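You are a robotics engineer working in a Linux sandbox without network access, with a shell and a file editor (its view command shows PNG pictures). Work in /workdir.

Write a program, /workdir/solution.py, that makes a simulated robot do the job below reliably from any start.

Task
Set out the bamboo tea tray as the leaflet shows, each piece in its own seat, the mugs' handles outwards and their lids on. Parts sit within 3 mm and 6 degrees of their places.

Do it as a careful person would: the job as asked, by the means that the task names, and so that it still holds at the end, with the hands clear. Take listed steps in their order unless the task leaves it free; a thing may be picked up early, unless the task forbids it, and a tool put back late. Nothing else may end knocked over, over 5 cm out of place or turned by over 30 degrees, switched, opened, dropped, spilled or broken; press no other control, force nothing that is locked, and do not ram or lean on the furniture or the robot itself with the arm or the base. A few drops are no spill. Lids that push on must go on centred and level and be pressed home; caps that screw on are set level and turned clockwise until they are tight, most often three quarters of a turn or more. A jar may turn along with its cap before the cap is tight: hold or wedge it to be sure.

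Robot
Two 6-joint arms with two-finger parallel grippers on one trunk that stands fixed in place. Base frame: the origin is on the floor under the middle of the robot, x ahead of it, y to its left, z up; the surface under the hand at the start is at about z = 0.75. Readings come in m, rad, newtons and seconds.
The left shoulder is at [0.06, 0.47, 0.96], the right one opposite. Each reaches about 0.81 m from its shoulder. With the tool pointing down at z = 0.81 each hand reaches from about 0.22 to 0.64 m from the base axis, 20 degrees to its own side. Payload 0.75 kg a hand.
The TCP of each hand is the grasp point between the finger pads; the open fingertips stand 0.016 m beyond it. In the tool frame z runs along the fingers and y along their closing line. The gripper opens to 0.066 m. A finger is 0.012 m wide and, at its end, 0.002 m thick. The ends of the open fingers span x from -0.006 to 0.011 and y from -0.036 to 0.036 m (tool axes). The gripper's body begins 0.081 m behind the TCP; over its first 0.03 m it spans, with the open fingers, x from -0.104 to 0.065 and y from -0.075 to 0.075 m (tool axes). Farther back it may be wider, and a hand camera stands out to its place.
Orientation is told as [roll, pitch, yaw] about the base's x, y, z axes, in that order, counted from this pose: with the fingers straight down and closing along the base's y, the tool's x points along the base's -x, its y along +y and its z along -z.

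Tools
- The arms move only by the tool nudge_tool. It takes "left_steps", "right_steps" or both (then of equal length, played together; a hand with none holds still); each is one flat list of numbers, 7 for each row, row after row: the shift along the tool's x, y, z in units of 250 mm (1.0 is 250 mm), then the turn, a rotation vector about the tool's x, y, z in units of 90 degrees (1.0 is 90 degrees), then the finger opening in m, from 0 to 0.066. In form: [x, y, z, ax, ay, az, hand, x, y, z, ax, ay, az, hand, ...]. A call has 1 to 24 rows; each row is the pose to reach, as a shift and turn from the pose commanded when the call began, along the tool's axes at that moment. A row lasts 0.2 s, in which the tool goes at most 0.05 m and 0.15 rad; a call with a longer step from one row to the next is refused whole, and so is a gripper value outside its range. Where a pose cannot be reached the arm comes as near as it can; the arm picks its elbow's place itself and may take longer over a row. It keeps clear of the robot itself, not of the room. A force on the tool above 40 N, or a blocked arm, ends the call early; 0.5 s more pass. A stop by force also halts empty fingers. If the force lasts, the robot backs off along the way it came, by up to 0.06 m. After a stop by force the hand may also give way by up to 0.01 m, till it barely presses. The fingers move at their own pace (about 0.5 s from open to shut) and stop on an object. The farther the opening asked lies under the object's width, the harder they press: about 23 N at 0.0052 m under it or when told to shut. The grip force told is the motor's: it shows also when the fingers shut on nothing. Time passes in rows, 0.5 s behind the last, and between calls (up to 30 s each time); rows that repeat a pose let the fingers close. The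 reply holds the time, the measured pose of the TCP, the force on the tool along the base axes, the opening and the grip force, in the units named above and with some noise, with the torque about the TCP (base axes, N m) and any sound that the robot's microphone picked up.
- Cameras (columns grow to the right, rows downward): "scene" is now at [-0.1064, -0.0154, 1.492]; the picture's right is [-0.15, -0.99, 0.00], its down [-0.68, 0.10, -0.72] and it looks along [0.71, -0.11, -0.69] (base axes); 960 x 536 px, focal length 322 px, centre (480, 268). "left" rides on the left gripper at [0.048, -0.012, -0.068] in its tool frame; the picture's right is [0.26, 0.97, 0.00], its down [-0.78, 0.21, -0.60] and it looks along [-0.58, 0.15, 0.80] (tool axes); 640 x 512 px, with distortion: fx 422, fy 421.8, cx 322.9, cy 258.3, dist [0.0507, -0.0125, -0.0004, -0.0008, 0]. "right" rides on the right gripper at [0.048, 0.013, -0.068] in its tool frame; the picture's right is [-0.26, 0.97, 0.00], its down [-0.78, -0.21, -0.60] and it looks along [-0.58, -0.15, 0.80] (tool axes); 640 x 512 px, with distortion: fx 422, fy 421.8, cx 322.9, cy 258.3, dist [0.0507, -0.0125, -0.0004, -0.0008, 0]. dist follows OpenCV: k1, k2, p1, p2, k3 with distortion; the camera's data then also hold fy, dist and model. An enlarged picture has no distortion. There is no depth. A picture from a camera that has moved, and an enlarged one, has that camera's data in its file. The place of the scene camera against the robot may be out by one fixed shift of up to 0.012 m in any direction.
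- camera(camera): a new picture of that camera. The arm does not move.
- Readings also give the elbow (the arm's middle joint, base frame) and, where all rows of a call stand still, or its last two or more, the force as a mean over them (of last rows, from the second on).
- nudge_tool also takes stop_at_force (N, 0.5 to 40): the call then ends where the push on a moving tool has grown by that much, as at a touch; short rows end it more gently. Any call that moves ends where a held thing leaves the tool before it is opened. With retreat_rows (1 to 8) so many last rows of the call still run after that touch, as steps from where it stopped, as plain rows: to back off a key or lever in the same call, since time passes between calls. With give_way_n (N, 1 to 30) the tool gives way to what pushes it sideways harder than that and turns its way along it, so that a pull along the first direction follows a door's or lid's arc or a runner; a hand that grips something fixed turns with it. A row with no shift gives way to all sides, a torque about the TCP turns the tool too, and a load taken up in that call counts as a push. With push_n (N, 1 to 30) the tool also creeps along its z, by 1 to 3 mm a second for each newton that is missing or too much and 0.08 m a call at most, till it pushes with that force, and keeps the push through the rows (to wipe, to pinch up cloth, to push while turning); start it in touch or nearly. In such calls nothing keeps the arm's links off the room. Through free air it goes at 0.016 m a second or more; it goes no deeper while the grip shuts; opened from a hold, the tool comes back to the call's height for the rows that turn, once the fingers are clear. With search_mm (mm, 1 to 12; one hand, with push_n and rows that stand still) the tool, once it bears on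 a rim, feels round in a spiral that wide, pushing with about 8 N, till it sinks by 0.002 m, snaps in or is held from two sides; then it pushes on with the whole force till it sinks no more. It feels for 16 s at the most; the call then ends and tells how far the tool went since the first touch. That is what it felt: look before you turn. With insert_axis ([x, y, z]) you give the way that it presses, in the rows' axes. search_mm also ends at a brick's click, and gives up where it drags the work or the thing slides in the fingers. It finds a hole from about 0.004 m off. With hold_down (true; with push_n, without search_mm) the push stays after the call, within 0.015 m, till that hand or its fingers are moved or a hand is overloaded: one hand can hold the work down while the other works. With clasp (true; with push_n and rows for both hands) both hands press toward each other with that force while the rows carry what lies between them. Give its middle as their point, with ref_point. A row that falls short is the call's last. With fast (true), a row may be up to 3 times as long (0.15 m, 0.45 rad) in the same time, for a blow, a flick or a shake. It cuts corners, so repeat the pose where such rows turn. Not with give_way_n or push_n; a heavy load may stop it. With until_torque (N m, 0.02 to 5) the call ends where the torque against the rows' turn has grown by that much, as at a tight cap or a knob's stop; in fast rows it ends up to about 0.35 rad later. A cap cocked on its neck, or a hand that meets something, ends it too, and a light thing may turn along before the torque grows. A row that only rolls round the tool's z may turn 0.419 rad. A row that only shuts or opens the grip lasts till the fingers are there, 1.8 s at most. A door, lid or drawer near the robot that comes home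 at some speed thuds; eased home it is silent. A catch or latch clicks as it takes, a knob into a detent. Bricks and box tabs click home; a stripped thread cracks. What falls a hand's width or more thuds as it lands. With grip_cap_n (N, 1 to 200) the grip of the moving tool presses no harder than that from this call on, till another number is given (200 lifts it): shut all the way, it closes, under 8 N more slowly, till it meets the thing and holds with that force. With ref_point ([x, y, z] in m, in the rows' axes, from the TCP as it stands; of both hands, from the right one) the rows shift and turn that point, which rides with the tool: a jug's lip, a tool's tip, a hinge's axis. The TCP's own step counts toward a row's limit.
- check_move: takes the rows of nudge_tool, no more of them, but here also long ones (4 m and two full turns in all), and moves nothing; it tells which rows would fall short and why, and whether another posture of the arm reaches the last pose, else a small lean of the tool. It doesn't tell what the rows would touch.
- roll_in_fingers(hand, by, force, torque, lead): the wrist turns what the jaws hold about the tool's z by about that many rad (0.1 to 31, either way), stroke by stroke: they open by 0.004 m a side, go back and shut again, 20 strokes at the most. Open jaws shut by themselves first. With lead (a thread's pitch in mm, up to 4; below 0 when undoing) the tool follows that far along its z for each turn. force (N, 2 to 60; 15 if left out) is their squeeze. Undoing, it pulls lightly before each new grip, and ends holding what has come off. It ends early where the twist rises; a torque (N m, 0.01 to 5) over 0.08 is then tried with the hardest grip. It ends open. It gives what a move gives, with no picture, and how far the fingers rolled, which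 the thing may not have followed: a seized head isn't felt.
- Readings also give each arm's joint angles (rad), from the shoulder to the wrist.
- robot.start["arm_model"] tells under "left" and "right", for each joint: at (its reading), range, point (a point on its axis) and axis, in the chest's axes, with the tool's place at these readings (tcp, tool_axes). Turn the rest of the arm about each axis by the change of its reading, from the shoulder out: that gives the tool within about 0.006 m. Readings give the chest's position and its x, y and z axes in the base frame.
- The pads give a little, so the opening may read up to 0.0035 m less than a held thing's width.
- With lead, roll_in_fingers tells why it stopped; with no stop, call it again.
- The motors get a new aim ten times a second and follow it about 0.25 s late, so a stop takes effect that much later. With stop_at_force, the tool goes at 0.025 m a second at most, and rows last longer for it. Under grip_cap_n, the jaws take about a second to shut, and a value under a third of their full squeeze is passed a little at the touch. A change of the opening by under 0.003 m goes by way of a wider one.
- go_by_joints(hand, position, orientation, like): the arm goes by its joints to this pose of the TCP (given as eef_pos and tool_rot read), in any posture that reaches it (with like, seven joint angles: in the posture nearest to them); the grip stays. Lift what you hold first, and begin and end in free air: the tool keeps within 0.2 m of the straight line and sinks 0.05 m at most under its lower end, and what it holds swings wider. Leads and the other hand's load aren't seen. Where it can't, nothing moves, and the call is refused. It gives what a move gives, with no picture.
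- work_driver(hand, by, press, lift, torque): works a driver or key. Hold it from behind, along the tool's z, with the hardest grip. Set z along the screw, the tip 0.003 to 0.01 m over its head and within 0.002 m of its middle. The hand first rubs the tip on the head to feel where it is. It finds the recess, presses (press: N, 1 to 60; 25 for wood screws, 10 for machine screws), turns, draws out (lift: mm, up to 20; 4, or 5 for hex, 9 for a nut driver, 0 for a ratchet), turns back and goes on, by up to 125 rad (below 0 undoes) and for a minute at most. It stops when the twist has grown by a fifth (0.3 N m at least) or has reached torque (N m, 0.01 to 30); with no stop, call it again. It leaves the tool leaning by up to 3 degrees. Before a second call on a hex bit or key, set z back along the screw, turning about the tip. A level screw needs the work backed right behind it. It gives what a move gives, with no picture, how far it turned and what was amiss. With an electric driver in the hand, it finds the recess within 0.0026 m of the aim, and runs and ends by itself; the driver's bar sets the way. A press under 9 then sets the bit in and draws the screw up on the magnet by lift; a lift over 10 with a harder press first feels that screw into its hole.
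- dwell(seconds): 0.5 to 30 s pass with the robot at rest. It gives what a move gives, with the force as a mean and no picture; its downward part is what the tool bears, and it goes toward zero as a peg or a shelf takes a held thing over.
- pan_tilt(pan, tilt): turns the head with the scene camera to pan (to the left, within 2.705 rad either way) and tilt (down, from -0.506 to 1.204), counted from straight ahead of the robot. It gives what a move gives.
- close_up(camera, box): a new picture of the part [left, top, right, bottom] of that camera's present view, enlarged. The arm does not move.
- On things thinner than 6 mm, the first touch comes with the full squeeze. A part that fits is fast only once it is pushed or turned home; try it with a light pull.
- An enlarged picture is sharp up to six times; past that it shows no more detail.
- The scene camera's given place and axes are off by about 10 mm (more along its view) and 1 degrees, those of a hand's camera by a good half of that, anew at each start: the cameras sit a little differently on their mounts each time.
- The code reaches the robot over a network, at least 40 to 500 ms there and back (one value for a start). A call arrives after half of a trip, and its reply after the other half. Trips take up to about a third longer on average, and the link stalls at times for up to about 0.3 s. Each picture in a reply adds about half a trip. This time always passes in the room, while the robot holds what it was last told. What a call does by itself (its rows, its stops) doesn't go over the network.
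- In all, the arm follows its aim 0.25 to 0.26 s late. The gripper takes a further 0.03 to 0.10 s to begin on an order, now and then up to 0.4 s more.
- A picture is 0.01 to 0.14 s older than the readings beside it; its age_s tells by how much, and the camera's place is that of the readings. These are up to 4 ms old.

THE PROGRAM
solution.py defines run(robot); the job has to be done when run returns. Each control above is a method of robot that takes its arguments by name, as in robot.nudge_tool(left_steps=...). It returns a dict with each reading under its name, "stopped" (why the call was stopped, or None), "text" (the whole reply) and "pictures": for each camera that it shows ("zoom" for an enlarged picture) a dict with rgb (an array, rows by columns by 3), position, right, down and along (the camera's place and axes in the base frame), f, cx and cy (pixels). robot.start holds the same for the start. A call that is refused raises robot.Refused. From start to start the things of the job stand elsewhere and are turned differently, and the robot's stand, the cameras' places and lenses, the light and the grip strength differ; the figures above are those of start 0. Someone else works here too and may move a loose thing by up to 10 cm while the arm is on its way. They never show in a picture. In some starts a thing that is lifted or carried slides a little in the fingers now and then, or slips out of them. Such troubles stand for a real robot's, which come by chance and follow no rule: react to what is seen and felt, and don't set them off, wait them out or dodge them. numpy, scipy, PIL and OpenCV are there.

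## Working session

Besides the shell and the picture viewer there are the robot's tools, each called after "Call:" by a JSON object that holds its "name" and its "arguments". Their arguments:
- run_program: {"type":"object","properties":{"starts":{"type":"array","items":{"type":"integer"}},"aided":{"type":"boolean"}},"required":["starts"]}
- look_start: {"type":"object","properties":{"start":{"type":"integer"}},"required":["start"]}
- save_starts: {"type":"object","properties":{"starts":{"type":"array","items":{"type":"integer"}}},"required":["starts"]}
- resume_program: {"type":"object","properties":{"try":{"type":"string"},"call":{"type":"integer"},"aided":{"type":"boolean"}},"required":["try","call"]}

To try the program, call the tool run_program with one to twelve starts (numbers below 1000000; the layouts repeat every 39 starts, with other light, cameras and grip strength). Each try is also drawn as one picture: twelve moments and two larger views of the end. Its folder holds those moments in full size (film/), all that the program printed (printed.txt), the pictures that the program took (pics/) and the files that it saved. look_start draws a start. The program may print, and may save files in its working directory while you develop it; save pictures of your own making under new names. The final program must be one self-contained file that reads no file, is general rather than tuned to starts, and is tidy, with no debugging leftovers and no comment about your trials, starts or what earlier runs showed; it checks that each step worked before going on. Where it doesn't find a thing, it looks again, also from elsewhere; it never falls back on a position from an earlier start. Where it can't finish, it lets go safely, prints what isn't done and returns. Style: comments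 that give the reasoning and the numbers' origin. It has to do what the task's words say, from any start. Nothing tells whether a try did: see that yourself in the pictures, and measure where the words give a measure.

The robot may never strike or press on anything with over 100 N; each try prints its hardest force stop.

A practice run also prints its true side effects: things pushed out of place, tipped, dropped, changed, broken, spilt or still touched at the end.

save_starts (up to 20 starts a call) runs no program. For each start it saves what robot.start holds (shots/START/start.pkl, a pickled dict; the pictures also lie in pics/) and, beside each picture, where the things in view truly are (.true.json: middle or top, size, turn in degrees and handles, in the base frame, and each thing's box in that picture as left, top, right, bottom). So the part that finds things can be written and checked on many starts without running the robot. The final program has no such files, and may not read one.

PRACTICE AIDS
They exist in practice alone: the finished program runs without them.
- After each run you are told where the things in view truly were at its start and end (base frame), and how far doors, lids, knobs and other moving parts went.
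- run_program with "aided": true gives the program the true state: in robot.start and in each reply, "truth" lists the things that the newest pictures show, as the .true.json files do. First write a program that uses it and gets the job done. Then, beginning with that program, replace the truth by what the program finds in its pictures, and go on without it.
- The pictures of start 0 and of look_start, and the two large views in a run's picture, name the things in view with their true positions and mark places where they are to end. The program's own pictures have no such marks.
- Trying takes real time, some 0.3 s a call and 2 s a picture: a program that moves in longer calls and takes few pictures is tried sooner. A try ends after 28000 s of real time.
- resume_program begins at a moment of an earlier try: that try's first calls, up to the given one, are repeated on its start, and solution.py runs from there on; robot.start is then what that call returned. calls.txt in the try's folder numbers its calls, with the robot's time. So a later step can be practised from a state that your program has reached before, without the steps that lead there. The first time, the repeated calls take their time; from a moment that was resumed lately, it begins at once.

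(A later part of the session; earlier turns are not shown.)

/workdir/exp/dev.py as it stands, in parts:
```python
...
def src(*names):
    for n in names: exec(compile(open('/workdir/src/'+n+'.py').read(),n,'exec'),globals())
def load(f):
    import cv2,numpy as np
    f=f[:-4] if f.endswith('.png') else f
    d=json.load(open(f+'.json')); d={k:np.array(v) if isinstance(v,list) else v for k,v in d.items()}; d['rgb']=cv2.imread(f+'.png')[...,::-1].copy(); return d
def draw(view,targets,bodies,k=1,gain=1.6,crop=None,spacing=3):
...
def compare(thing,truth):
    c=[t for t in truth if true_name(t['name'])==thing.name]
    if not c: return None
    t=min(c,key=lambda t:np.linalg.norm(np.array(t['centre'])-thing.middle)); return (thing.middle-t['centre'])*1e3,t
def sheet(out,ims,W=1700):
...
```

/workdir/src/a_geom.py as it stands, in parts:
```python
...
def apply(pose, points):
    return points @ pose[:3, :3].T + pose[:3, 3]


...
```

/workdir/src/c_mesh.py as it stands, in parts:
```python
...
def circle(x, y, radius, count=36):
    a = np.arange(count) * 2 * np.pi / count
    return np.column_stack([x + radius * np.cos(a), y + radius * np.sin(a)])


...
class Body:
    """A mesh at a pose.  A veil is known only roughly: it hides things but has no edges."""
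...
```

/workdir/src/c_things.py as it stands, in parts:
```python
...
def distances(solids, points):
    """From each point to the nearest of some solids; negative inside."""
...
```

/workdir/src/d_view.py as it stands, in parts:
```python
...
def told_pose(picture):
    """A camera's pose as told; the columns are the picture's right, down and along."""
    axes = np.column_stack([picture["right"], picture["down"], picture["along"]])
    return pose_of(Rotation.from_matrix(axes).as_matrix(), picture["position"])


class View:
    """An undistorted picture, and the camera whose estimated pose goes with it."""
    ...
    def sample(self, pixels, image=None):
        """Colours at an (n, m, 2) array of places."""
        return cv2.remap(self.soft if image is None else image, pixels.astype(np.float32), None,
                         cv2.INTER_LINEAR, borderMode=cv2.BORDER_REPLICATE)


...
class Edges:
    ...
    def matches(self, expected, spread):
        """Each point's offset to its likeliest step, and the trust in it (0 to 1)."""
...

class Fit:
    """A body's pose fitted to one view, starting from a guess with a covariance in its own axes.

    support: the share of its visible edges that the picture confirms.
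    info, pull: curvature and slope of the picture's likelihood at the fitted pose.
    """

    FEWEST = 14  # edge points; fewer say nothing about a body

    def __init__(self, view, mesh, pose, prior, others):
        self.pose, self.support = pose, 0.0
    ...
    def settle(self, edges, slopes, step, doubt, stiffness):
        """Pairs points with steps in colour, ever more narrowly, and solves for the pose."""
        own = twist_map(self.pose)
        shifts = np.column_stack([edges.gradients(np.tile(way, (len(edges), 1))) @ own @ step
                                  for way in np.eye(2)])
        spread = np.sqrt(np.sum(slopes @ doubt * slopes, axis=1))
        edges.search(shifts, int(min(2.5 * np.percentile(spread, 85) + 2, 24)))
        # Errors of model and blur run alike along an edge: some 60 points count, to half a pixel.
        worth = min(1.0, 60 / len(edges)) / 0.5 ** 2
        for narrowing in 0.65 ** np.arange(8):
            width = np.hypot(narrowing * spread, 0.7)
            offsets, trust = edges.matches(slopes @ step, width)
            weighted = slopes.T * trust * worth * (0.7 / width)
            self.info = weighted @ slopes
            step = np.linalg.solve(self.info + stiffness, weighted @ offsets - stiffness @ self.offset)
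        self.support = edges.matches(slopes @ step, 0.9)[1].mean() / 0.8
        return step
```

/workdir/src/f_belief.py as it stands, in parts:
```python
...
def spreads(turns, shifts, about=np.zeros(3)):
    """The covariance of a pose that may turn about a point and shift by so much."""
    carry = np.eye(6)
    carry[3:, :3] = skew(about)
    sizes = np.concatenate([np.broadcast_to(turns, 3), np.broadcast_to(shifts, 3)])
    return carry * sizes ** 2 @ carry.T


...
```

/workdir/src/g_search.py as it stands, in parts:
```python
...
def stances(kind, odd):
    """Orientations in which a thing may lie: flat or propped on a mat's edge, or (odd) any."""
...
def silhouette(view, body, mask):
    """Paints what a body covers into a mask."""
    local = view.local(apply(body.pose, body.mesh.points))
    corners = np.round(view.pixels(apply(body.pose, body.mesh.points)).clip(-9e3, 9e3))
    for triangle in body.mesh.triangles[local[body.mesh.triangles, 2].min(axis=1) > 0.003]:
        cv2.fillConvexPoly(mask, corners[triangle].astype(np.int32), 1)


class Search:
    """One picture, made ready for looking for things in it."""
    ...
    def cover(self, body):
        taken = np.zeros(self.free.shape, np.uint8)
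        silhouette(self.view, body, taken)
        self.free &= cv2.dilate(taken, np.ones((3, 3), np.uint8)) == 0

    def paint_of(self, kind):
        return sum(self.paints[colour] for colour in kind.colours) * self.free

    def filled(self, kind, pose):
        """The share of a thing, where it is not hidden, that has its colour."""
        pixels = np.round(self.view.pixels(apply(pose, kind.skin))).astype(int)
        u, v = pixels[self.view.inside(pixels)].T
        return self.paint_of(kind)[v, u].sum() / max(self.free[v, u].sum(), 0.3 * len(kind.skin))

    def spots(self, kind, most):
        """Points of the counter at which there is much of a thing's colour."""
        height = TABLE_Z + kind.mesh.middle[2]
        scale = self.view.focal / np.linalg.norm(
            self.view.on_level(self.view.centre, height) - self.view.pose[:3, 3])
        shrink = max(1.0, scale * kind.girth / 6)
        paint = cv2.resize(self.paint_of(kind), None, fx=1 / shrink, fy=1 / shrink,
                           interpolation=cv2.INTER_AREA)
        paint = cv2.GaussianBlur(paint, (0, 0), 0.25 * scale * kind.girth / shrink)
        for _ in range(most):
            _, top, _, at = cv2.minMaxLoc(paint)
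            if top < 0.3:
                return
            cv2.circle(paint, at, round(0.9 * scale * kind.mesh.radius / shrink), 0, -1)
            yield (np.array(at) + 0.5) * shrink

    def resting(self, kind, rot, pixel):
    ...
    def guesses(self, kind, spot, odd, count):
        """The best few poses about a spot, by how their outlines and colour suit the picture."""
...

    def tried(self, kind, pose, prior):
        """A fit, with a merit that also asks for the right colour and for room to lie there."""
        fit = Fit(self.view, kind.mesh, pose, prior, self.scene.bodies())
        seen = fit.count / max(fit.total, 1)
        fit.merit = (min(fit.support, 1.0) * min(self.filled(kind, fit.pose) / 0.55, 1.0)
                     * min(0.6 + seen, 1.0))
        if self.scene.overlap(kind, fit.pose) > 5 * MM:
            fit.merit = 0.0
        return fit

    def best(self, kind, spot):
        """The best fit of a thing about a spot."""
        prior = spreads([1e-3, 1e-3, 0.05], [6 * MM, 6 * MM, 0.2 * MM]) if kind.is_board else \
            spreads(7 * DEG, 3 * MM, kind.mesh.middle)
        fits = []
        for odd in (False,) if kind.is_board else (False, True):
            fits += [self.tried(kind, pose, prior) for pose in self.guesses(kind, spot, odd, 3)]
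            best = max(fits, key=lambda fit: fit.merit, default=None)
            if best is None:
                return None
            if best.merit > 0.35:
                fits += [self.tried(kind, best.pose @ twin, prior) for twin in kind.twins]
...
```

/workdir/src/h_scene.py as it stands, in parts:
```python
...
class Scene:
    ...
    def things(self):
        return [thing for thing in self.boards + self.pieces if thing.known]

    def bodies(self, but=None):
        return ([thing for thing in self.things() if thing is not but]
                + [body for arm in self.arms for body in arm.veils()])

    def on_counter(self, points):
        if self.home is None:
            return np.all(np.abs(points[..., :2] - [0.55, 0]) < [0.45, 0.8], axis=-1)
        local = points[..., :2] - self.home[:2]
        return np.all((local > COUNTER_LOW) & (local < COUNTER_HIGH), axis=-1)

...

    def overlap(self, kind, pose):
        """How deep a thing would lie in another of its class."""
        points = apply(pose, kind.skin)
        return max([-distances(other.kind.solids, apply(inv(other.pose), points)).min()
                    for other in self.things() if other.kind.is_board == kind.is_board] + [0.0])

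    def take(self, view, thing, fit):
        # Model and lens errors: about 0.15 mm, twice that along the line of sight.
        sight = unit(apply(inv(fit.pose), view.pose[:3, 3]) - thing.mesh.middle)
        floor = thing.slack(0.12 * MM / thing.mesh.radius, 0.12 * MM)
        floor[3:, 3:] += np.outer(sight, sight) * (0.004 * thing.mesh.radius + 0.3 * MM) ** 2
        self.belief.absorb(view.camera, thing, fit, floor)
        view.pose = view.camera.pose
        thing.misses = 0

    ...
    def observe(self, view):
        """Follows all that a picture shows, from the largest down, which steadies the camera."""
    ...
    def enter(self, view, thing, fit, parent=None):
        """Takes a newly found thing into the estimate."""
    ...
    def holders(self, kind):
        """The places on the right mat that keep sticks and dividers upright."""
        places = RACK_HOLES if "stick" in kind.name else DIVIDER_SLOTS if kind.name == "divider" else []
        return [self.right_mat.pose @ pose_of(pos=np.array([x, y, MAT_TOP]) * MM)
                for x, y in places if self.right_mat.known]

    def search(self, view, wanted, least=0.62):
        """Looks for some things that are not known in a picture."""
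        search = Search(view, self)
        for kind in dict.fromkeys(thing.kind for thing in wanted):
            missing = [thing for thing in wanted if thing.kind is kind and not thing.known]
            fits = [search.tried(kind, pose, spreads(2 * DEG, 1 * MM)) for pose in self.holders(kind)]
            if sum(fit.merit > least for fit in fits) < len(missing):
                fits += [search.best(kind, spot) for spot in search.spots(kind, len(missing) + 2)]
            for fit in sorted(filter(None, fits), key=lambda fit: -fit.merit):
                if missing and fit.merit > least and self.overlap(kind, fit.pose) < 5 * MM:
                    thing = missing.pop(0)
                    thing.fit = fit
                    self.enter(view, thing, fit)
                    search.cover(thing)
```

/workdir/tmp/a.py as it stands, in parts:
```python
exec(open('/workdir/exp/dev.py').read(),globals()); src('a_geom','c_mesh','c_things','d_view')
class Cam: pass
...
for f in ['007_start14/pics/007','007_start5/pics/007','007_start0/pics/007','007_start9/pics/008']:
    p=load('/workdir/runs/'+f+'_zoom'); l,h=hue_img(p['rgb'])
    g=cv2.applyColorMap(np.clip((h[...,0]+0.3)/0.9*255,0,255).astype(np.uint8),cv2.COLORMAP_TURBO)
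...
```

View /workdir/tmp/a.png

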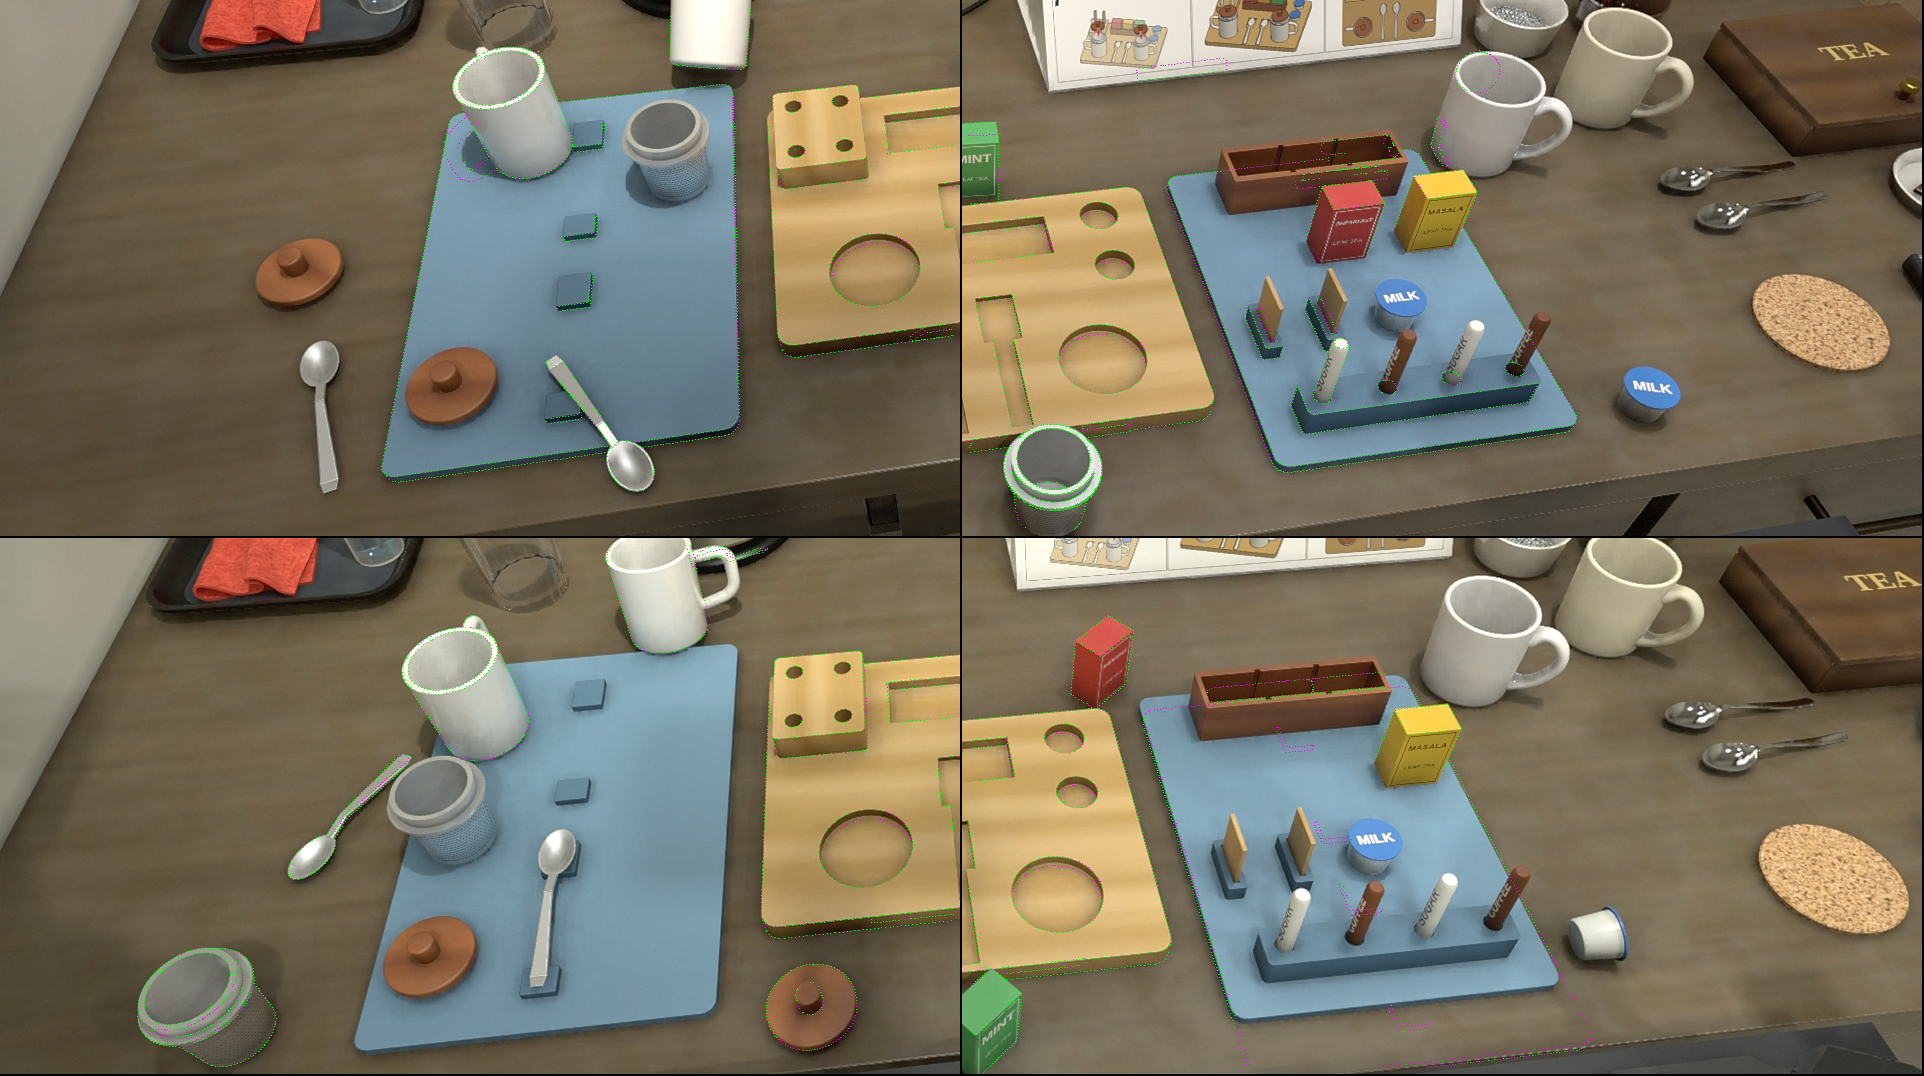

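```bash
cd /workdir && python3 - <<'EOF'
s=open('/workdir/src/g_search.py').read()
a=s.index('    def filled(self, kind, pose):'); b=s.index('    def spots(self, kind, most):')
s=s[:a]+'''    def painted(self, kind, pose):
        """How much of a thing's colour there is inside its outline, and just outside it."""
        inside = np.zeros(self.free.shape, np.uint8)
        silhouette(self.view, Body(kind.mesh, pose), inside)
        near = cv2.dilate(inside, np.ones((5, 5), np.uint8))
        around = (cv2.dilate(near, np.ones((7, 7), np.uint8)) > near) & self.free
        paint, shown = self.paint_of(kind), (inside > 0) & self.free
        return (paint[shown].sum() / max(shown.sum(), 0.3 * inside.sum(), 1),
                paint[around].sum() / max(around.sum(), 1))

'''+s[b:]
s=s.replace('''        """Points of the counter at which there is much of a thing's colour."""''','''        """Pixels about which there is much of a thing's colour, each with its promise."""''')
s=s.replace('''        paint = cv2.GaussianBlur(paint, (0, 0), 0.25 * scale * kind.girth / shrink)
        for _ in range(most):
            _, top, _, at = cv2.minMaxLoc(paint)
            if top < 0.3:
                return
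            cv2.circle(paint, at, round(0.9 * scale * kind.mesh.radius / shrink), 0, -1)
            yield (np.array(at) + 0.5) * shrink
''','''        # Colour that goes on far beyond the thing's size belongs to something larger.
        reach = scale * kind.mesh.radius / shrink
        paint = (cv2.GaussianBlur(paint, (0, 0), 0.25 * scale * kind.girth / shrink)
                 - 0.8 * cv2.GaussianBlur(paint, (0, 0), 1.2 * reach, borderType=cv2.BORDER_CONSTANT))
        for _ in range(most):
            _, top, _, at = cv2.minMaxLoc(paint)
            if top < 0.2:
                return
            cv2.circle(paint, at, round(reach), 0, -1)
            pixel = (np.array(at) + 0.5) * shrink
            yield top * (1.0 if self.view.inside(pixel, 0.8 * reach * shrink) else 0.5), pixel
''')
a=s.index('    def tried(self, kind, pose, prior):')
s=s[:a]+'''    def tried(self, kind, pose, prior):
        """A fit, with a merit that also asks for the right colour and for room to lie there."""
        fit = Fit(self.view, kind.mesh, pose, prior, self.scene.bodies())
        fit.view, fit.merit = self.view, 0.0
        if fit.support > 0.3 and self.scene.has_room(kind, fit.pose):
            inside, around = self.painted(kind, fit.pose)
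            fit.parts = (fit.support, inside, around, fit.count / fit.total)
            fit.merit = (fit.support * np.clip((inside - around) / 0.55, 0, 1)
                         * min(0.6 + fit.count / fit.total, 1.0))
        return fit

    def best(self, kind, spot, odd):
        """The best fit of a thing about a spot."""
        prior = (spreads([1e-3, 1e-3, 0.05], [6 * MM, 6 * MM, 0.2 * MM]) if kind.is_board
                 else spreads(7 * DEG, 3 * MM, kind.mesh.middle))
        fits = [self.tried(kind, pose, prior) for pose in self.guesses(kind, spot, odd, 4)]
        best = max(fits, key=lambda fit: fit.merit, default=None)
        if best and best.merit > 0.35:
            fits += [self.tried(kind, best.pose @ twin, prior) for twin in kind.twins]
        return max(fits, key=lambda fit: fit.merit, default=None)
'''
s=s.replace('''        return sum(self.paints[colour] for colour in kind.colours) * self.free''','''        return sum(self.paints[colour] for colour in kind.colours) * self.free''')
open('/workdir/src/g_search.py','w').write(s)

s=open('/workdir/src/h_scene.py').read()
a=s.index('    def overlap(self, kind, pose):'); b=s.index('    def take(')
s=s[:a]+'''    def has_room(self, kind, pose):
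        """Whether a thing could be there: on the counter, and not inside another of its class."""
        points = apply(pose, kind.skin)
        if kind.is_board:
            side = {"tray": 0, "left mat": 1, "right mat": -1}[kind.name]
            return side == 0 or side * (pose[1, 3] - self.home[1]) > 0.2
        return self.on_counter(pose[:3, 3]) and all(
            distances(other.kind.solids, apply(inv(other.pose), points)).min() > -5 * MM
            for other in self.pieces if other.known)

'''+s[b:]
a=s.index('    def search(self, view, wanted')
s=s[:a]+'''    def search(self, views, wanted):
        """Looks for things that are not known: first in usual stances, then in any."""
        searches = [Search(view, self) for view in views]
        spare = []
        for odd, least in ((False, 0.72), (True, 0.5)):
            for kind in dict.fromkeys(thing.kind for thing in wanted):
                missing = [thing for thing in wanted if thing.kind is kind and not thing.known]
                for fit in self.candidates(searches, kind, len(missing), odd, spare):
                    if fit.merit > least and self.has_room(kind, fit.pose):
                        thing = missing.pop(0)
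                        thing.fit = fit
                        self.enter(fit.view, thing, fit)
                        for search in searches:
                            search.view.pose = search.view.camera.pose
                            search.cover(thing)
                        if not missing:
                            break
                    elif not odd:
                        spare.append((kind, fit))

    def candidates(self, searches, kind, count, odd, spare):
        """Fits of a kind of thing.  Usual stances come as they are found, doubtful ones best first."""
        if not count:
            return
        if not odd:
            for pose in self.holders(kind):
                yield max((search.tried(kind, pose, spreads(2 * DEG, 1 * MM)) for search in searches),
                          key=lambda fit: fit.merit)
        spots = [(promise, pixel, search) for search in searches
                 for promise, pixel in search.spots(kind, count + 2)]
        spots.sort(key=lambda spot: -spot[0])
        fits = filter(None, (search.best(kind, pixel, odd) for _, pixel, search in spots[:count + 5]
                             if search.free[int(pixel[1]), int(pixel[0])]))
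        if odd:
            fits = sorted([*fits, *(fit for other, fit in spare if other is kind)],
                          key=lambda fit: -fit.merit)
        yield from fits
'''
open('/workdir/src/h_scene.py','w').write(s)
s=open('/workdir/src/d_view.py').read()
s=s.replace('''        self.support = edges.matches(slopes @ step, 0.9)[1].mean() / 0.8
''','''        self.support = edges.confirmed(slopes @ step).mean()
''')
s=s.replace('''

class Fit:''','''
    def confirmed(self, expected):
        """How well each point has a step at the expected offset that runs along its edge."""
        likes = self.likes * np.exp(-0.5 * (self.offsets - expected[:, None]) ** 2)
        middle = self.pixels + expected[:, None] * self.normals
        ways = np.stack([self.normals, self.normals[:, ::-1] * [1, -1]], axis=1)
        across, along = np.sum((self.view.sample(middle[:, None] + 1.2 * ways)
                                - self.view.sample(middle[:, None] - 1.2 * ways)) ** 2, axis=-1).T
        straight = np.clip((across / (across + along + 1e-6) - 0.55) / 0.3, 0, 1)
        return np.minimum(likes.max(axis=1) / 0.45, 1) * straight


class Fit:''')
open('/workdir/src/d_view.py','w').write(s)
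EOF
cat > exp/t_search.py <<'EOF'
exec(open('/workdir/exp/dev.py').read(),globals()); src('a_geom','c_mesh','c_things','d_view','e_kin','f_belief','g_search','h_scene')
cv2.setNumThreads(1)
ims=[]
if os.environ.get('V'):
    ob=Search.best
    def best(self,kind,spot,odd):
        t=time.time(); f=ob(self,kind,spot,odd)
        if f: print('    ',kind.name,odd,len(stances(kind,odd)),spot.round(),'%.2f'%f.merit,np.round(getattr(f,'parts',0),2),f.pose[:3,3].round(3),'tilt %.0f'%np.degrees(np.arccos(f.pose[2,2])),'%.1fs'%(time.time()-t))
        return f
    Search.best=best
for run in sys.argv[1:]:
    d='/workdir/runs/'+run+'/pics/'; start=int(run.split('start')[1]); t0=time.time()
    truth=json.load(open('/workdir/shots/%d/pics/000_scene.true.json'%start))['things']
    sc=Scene(); p=load(d+'005_scene'); sc.camera.put(told_pose(p),spreads(1.2*DEG,[8*MM,8*MM,12*MM]))
    v=View(p,sc.camera); sc.search([v],sc.boards[:1]); sc.home=sc.tray.pose[:3,3].copy()
    views=[View(load(d+'%03d_zoom'%k),sc.camera) for k in (6,7,8)]
    sc.observe(views[0])
    for v in views: v.pose=sc.camera.pose
    sc.search(views,sc.boards[1:])
    for v in views: v.pose=sc.camera.pose; sc.observe(v)
    print(run,[(b.name,b.known and ('%.2f'%b.fit.support,b.pose[:2,3].round(3))) for b in sc.boards],round(time.time()-t0,1))
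    for v in views: v.pose=sc.camera.pose
    sc.search(views,sc.pieces)
    off=compare(sc.tray,truth)[0]
    out=[]
    for t in sc.pieces:
        if not t.known: out.append('MISSING '+t.name); continue
        c=compare(t,truth); tilt=np.degrees(np.arccos(t.pose[2,2]))
        out.append('%s %.2f'%(t.name,t.fit.merit)+(' d%.0f t%.0f/%.0f'%(np.linalg.norm(c[0]-off),tilt,c[1]['tilt']) if c else ' t%.0f'%tilt))
    print('  ','; '.join(out),' %.1fs'%(time.time()-t0))
    for v in views[1:]: v.pose=sc.camera.pose; ims.append(draw(v,sc.things(),sc.bodies()))
sheet('/workdir/tmp/a.png',ims,2000)
EOF
export OMP_NUM_THREADS=1 OPENBLAS_NUM_THREADS=1; V=1 python3 exp/t_search.py 007_start9
```

```text
     tray False 21 [467. 300.] 0.52 [0.66 0.64 0.2  0.75] [ 0.435 -0.031  0.75 ] tilt 0 0.1s
     tray False 21 [718. 300.] 0.00 0 [ 0.462 -0.83   0.75 ] tilt 0 0.1s
     tray True 21 [467. 300.] 0.52 [0.66 0.64 0.2  0.75] [ 0.435 -0.031  0.75 ] tilt 0 0.1s
     tray True 21 [718. 300.] 0.00 0 [ 0.462 -0.83   0.75 ] tilt 0 0.1s
     left mat False 21 [596. 310.] 0.63 [0.63 0.79 0.01 0.91] [0.431 0.298 0.75 ] tilt 0 0.2s
     left mat False 21 [ 24. 310.] 0.61 [0.61 0.9  0.   0.58] [0.43 0.3  0.75] tilt 0 0.2s
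     left mat False 21 [930. 310.] 0.00 0 [ 0.407 -0.308  0.75 ] tilt 0 0.3s
     left mat False 21 [358. 358.] 0.00 0 [ 0.408 -0.335  0.75 ] tilt 0 0.2s
     left mat False 21 [405. 501.] 0.00 0 [0.394 0.297 0.75 ] tilt 0 0.1s
     left mat False 21 [215. 501.] 0.00 0 [0.43  0.309 0.75 ] tilt 0 0.2s
     right mat False 21 [603. 314.] 0.00 0 [0.417 0.265 0.75 ] tilt 0 0.3s
     right mat False 21 [ 24. 314.] 0.00 0 [0.419 0.2   0.75 ] tilt 0 0.4s
     right mat False 21 [941. 314.] 0.64 [0.64 0.7  0.   0.53] [ 0.437 -0.334  0.75 ] tilt 0 0.4s
     right mat False 21 [362. 362.] 0.67 [0.67 0.71 0.   0.75] [ 0.437 -0.334  0.75 ] tilt 0 0.3s
     right mat False 21 [410. 507.] 0.00 0 [0.378 0.297 0.75 ] tilt 0 0.3s
     right mat False 21 [217. 507.] 0.00 0 [0.381 0.208 0.75 ] tilt 0 0.4s
     left mat True 21 [596. 310.] 0.63 [0.63 0.79 0.01 0.91] [0.431 0.298 0.75 ] tilt 0 0.3s
     left mat True 21 [ 24. 310.] 0.61 [0.61 0.9  0.   0.58] [0.43 0.3  0.75] tilt 0 0.3s
     left mat True 21 [930. 310.] 0.00 0 [ 0.407 -0.308  0.75 ] tilt 0 0.4s
     left mat True 21 [358. 358.] 0.00 0 [ 0.408 -0.335  0.75 ] tilt 0 0.3s
     left mat True 21 [405. 501.] 0.00 0 [0.394 0.297 0.75 ] tilt 0 0.2s
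     left mat True 21 [215. 501.] 0.00 0 [0.43  0.309 0.75 ] tilt 0 0.3s
     right mat True 21 [941. 314.] 0.62 [0.62 0.7  0.   0.53] [ 0.438 -0.333  0.75 ] tilt 0 0.3s
     right mat True 21 [362. 362.] 0.67 [0.67 0.71 0.   0.76] [ 0.438 -0.333  0.75 ] tilt 0 0.3s
     right mat True 21 [700. 217.] 0.00 0 [ 0.442 -0.32   0.75 ] tilt 0 0.3s
007_start9 [('tray', ('0.75', array([ 0.448, -0.018]))), ('left mat', ('0.70', array([0.434, 0.298]))), ('right mat', ('0.69', array([ 0.437, -0.335])))] 9.6
     mug False 98 [190. 462.] 0.68 [0.72 0.66 0.03 0.33] [0.258 0.461 0.842] tilt 147 2.0s
     mug False 98 [462. 154.] 0.95 [0.95 0.81 0.08 0.57] [0.528 0.378 0.757] tilt 0 1.7s
     mug False 98 [136. 100.] 0.91 [0.91 0.78 0.12 0.64] [0.628 0.247 0.753] tilt 9 1.6s
     organiser False 464 [429. 420.] 0.00 0 [0.302 0.379 0.801] tilt 86 1.3s
     organiser False 464 [386. 143.] 0.68 [0.94 0.45 0.01 0.31] [ 0.562 -0.334  0.793] tilt 179 1.2s
     organiser False 464 [282. 152.] 0.60 [0.77 0.44 0.01 0.48] [ 0.544 -0.329  0.808] tilt 169 1.1s
     organiser False 464 [785. 117.] 0.68 [0.94 0.45 0.01 0.31] [ 0.562 -0.334  0.793] tilt 179 1.0s
     organiser False 464 [889. 108.] 0.67 [0.93 0.45 0.01 0.31] [ 0.562 -0.334  0.793] tilt 180 1.0s
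     organiser False 464 [264. 507.] 0.00 0 [0.33  0.133 0.791] tilt 88 0.9s
     red carton False 385 [636.  86.] 0.81 [0.81 0.73 0.   0.87] [ 0.614 -0.185  0.747] tilt 1 0.6s
     yellow carton False 385 [456. 203.] 0.81 [0.81 0.84 0.   0.66] [ 0.489 -0.415  0.753] tilt 1 0.5s
     green carton False 385 [528. 438.] 0.88 [0.88 0.92 0.   0.9 ] [ 0.28  -0.05   0.745] tilt 0 0.6s
     infuser False 94 [201. 464.] 0.86 [0.86 0.74 0.03 0.6 ] [0.284 0.493 0.75 ] tilt 0 0.6s
     infuser False 94 [436. 256.] 0.66 [0.77 0.57 0.1  0.59] [0.424 0.375 0.757] tilt 0 0.6s
     infuser False 94 [949. 533.] 0.00 0 [ 0.17  -0.285  0.771] tilt 65 0.4s
     infuser False 94 [838. 533.] 0.00 0 [ 0.178 -0.592  0.773] tilt 65 0.4s
     infuser False 94 [769. 533.] 0.00 0 [ 0.178 -0.533  0.768] tilt 65 0.4s
     infuser False 94 [893. 519.] 0.00 0 [ 0.178 -0.595  0.773] tilt 65 0.5s
     lid False 81 [424. 424.] 0.82 [0.86 0.53 0.   0.56] [0.322 0.372 0.757] tilt 0 0.5s
     lid False 81 [387. 154.] 0.15 [0.34 0.57 0.33 0.67] [ 0.58  -0.389  0.788] tilt 124 0.4s
     lid False 81 [276. 154.] 0.02 [0.47 0.39 0.37 0.64] [ 0.553 -0.301  0.779] tilt 133 0.3s
     lid False 81 [890. 117.] 0.15 [0.34 0.55 0.31 0.67] [ 0.577 -0.39   0.765] tilt 14 0.3s
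     lid False 81 [780. 117.] 0.02 [0.36 0.41 0.38 0.64] [ 0.555 -0.292  0.78 ] tilt 139 0.4s
     lid False 81 [264. 497.] 0.59 [0.73 0.47 0.03 0.45] [0.268 0.113 0.745] tilt 0 0.4s
     lid False 81 [804. 473.] 0.50 [0.69 0.42 0.02 0.61] [0.265 0.112 0.75 ] tilt 11 0.4s
     spoon False 296 [556. 316.] 0.81 [0.81 0.83 0.   0.95] [0.355 0.297 0.763] tilt 2 0.7s
     spoon False 296 [452. 243.] 0.32 [0.44 0.65 0.25 0.98] [0.459 0.444 0.769] tilt 18 0.6s
     spoon False 296 [311. 321.] 0.79 [0.79 0.82 0.1  0.96] [0.451 0.461 0.758] tilt 2 0.6s
     milk False 96 [450. 243.] 0.19 [0.32 0.84 0.51 0.71] [0.449 0.408 0.762] tilt 32 0.5s
     milk False 96 [419. 275.] 0.19 [0.31 0.83 0.48 0.79] [0.444 0.41  0.762] tilt 19 0.3s
     milk False 96 [953. 530.] 0.24 [0.43 0.83 0.52 0.56] [ 0.2   -0.304  0.76 ] tilt 64 0.3s
     milk False 96 [913. 530.] 0.27 [0.46 0.84 0.52 0.53] [ 0.2   -0.303  0.76 ] tilt 64 0.4s
     milk False 96 [706. 530.] 0.16 [0.31 0.73 0.44 0.67] [ 0.209 -0.512  0.762] tilt 66 0.4s
     milk False 96 [745. 530.] 0.00 0 [ 0.21  -0.535  0.761] tilt 66 0.3s
     milk False 96 [666. 530.] 0.00 0 [ 0.207 -0.483  0.76 ] tilt 60 0.2s
     coffee stick False 73 [410. 359.] 0.46 [0.88 0.29 0.   1.  ] [ 0.322 -0.314  0.78 ] tilt 12 0.3s
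     coffee stick False 73 [405. 139.] 0.10 [0.47 0.59 0.48 1.  ] [ 0.579 -0.421  0.771] tilt 76 0.2s
     coffee stick False 73 [906. 101.] 0.15 [0.38 0.56 0.34 1.  ] [ 0.616 -0.43   0.756] tilt 87 0.2s
     coffee stick False 73 [914. 323.] 0.43 [0.85 0.28 0.   1.  ] [ 0.322 -0.313  0.78 ] tilt 12 0.2s
     coffee stick False 73 [755. 114.] 0.07 [0.5  0.61 0.53 1.  ] [ 0.57  -0.354  0.778] tilt 99 0.2s
     coffee stick False 73 [556. 344.] 0.41 [0.9  0.25 0.01 0.98] [ 0.313 -0.402  0.799] tilt 108 0.2s
     coffee stick False 73 [249. 147.] 0.07 [0.52 0.61 0.53 1.  ] [ 0.583 -0.273  0.761] tilt 74 0.2s
     divider False 126 [690. 364.] 0.12 [0.37 0.66 0.48 1.  ] [ 0.382 -0.17   0.774] tilt 93 0.3s
     divider False 126 [251. 407.] 0.09 [0.33 0.65 0.5  1.  ] [0.318 0.129 0.773] tilt 94 0.3s
     divider False 126 [640. 166.] 0.11 [0.43 0.61 0.47 1.  ] [ 0.546 -0.13   0.775] tilt 90 0.3s
     divider False 126 [  4. 414.] 0.00 [0.55 0.66 0.67 0.97] [ 0.377 -0.068  0.781] tilt 102 0.3s
     divider False 126 [959. 350.] 0.00 [0.51 0.62 0.62 0.42] [0.343 0.057 0.77 ] tilt 79 0.2s
     divider False 126 [  4. 372.] 0.00 [0.47 0.66 0.67 0.8 ] [ 0.378 -0.065  0.784] tilt 113 0.3s
     divider False 126 [  4. 265.] 0.11 [0.62 0.64 0.54 0.49] [ 0.51  -0.038  0.777] tilt 90 0.3s
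     organiser True 2762 [386. 143.] 0.25 [0.35 0.41 0.01 0.64] [ 0.519 -0.326  0.796] tilt 28 4.8s
     organiser True 2762 [282. 152.] 0.27 [0.37 0.41 0.01 0.64] [ 0.519 -0.326  0.795] tilt 27 3.4s
     organiser True 2762 [785. 117.] 0.24 [0.34 0.4  0.01 0.64] [ 0.519 -0.326  0.796] tilt 28 3.2s
     organiser True 2762 [889. 108.] 0.24 [0.34 0.4  0.01 0.64] [ 0.518 -0.325  0.796] tilt 28 3.1s
     organiser True 2762 [264. 507.] 0.00 0 [0.26  0.12  0.833] tilt 92 3.2s
     organiser True 2762 [811. 212.] 0.06 [0.47 0.24 0.16 0.28] [0.388 0.135 0.843] tilt 100 3.8s
     infuser True 330 [436. 256.] 0.54 [0.54 0.57 0.01 0.48] [0.394 0.353 0.799] tilt 96 1.5s
     infuser True 330 [949. 533.] 0.00 0 [ 0.17  -0.29   0.769] tilt 65 0.6s
     infuser True 330 [838. 533.] 0.00 0 [ 0.179 -0.597  0.771] tilt 66 0.6s
     infuser True 330 [769. 533.] 0.00 0 [ 0.166 -0.542  0.766] tilt 64 0.6s
     infuser True 330 [893. 519.] 0.00 0 [ 0.177 -0.604  0.774] tilt 67 0.7s
     infuser True 330 [880. 533.] 0.00 0 [ 0.153 -0.272  0.768] tilt 66 0.8s
     lid True 254 [264. 497.] 0.54 [0.69 0.46 0.03 0.42] [0.26 0.11 0.76] tilt 22 1.1s
     lid True 254 [804. 473.] 0.50 [0.7  0.42 0.02 0.6 ] [0.262 0.111 0.756] tilt 10 0.7s
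     lid True 254 [276. 534.] 0.53 [0.68 0.46 0.03 0.44] [0.26  0.109 0.764] tilt 34 0.6s
     milk True 316 [953. 530.] 0.25 [0.45 0.84 0.53 0.55] [ 0.2   -0.304  0.76 ] tilt 64 1.2s
     milk True 316 [363.  44.] 0.12 [0.39 0.61 0.44 0.82] [0.699 0.52  0.76 ] tilt 48 0.5s
     milk True 316 [331.  52.] 0.27 [0.58 0.58 0.32 0.71] [0.702 0.544 0.79 ] tilt 143 0.5s
     milk True 316 [913. 530.] 0.37 [0.49 0.84 0.43 0.44] [ 0.2   -0.309  0.761] tilt 64 0.5s
     milk True 316 [706. 530.] 0.00 0 [ 0.208 -0.512  0.761] tilt 60 0.5s
     milk True 316 [745. 530.] 0.00 0 [ 0.208 -0.539  0.763] tilt 63 0.5s
     milk True 316 [666. 530.] 0.00 0 [ 0.208 -0.484  0.759] tilt 60 0.5s
     coffee stick True 312 [410. 359.] 0.48 [0.88 0.3  0.   1.  ] [ 0.303 -0.301  0.81 ] tilt 114 1.0s
     coffee stick True 312 [914. 323.] 0.48 [0.88 0.3  0.   1.  ] [ 0.308 -0.304  0.802] tilt 114 0.5s
     coffee stick True 312 [556. 344.] 0.41 [0.71 0.36 0.04 0.82] [ 0.371 -0.456  0.747] tilt 31 0.6s
     coffee stick True 312 [822. 390.] 0.13 [0.52 0.23 0.09 0.84] [0.309 0.053 0.782] tilt 110 0.5s
     coffee stick True 312 [298. 426.] 0.13 [0.44 0.27 0.1  0.85] [0.309 0.139 0.787] tilt 112 0.5s
     coffee stick True 312 [804. 206.] 0.11 [0.42 0.36 0.21 0.88] [0.479 0.078 0.768] tilt 55 0.5s
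     coffee stick True 312 [858. 201.] 0.13 [0.43 0.35 0.19 0.85] [0.444 0.14  0.814] tilt 123 0.5s
     divider True 720 [690. 364.] 0.22 [0.62 0.6  0.4  0.97] [ 0.325 -0.126  0.767] tilt 89 1.3s
     divider True 720 [251. 407.] 0.07 [0.51 0.48 0.41 1.  ] [0.312 0.085 0.779] tilt 103 1.0s
     divider True 720 [640. 166.] 0.17 [0.37 0.66 0.4  1.  ] [ 0.537 -0.174  0.796] tilt 107 0.9s
     divider True 720 [258. 188.] 0.13 [0.51 0.62 0.48 0.69] [0.503 0.126 0.823] tilt 139 1.0s
     divider True 720 [  4. 414.] 0.00 [0.46 0.66 0.67 0.91] [ 0.376 -0.064  0.788] tilt 113 0.9s
     divider True 720 [959. 350.] 0.30 [0.81 0.62 0.42 0.55] [0.323 0.006 0.764] tilt 88 0.8s
     divider True 720 [  4. 372.] 0.00 [0.5  0.66 0.67 0.94] [ 0.329 -0.068  0.766] tilt 67 0.6s
   mug 0.95 d11 t0/0; mug 0.91 d9 t9/10; organiser 0.68 d16 t179/0; red carton 0.81 d10 t1/0; yellow carton 0.81 d17 t1/0; green carton 0.88 t0; infuser 0.86 d16 t0/0; infuser 0.66 d11 t0/0; lid 0.82 d11 t0/0; lid 0.59 d7 t0/0; spoon 0.81 d8 t2/0; spoon 0.79 d22 t2/0; MISSING milk; MISSING milk; sugar stick 0.95 t0; sugar stick 0.94 t0; MISSING coffee stick; MISSING coffee stick; divider 0.58 d7 t1/0; MISSING divider  83.3s
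```

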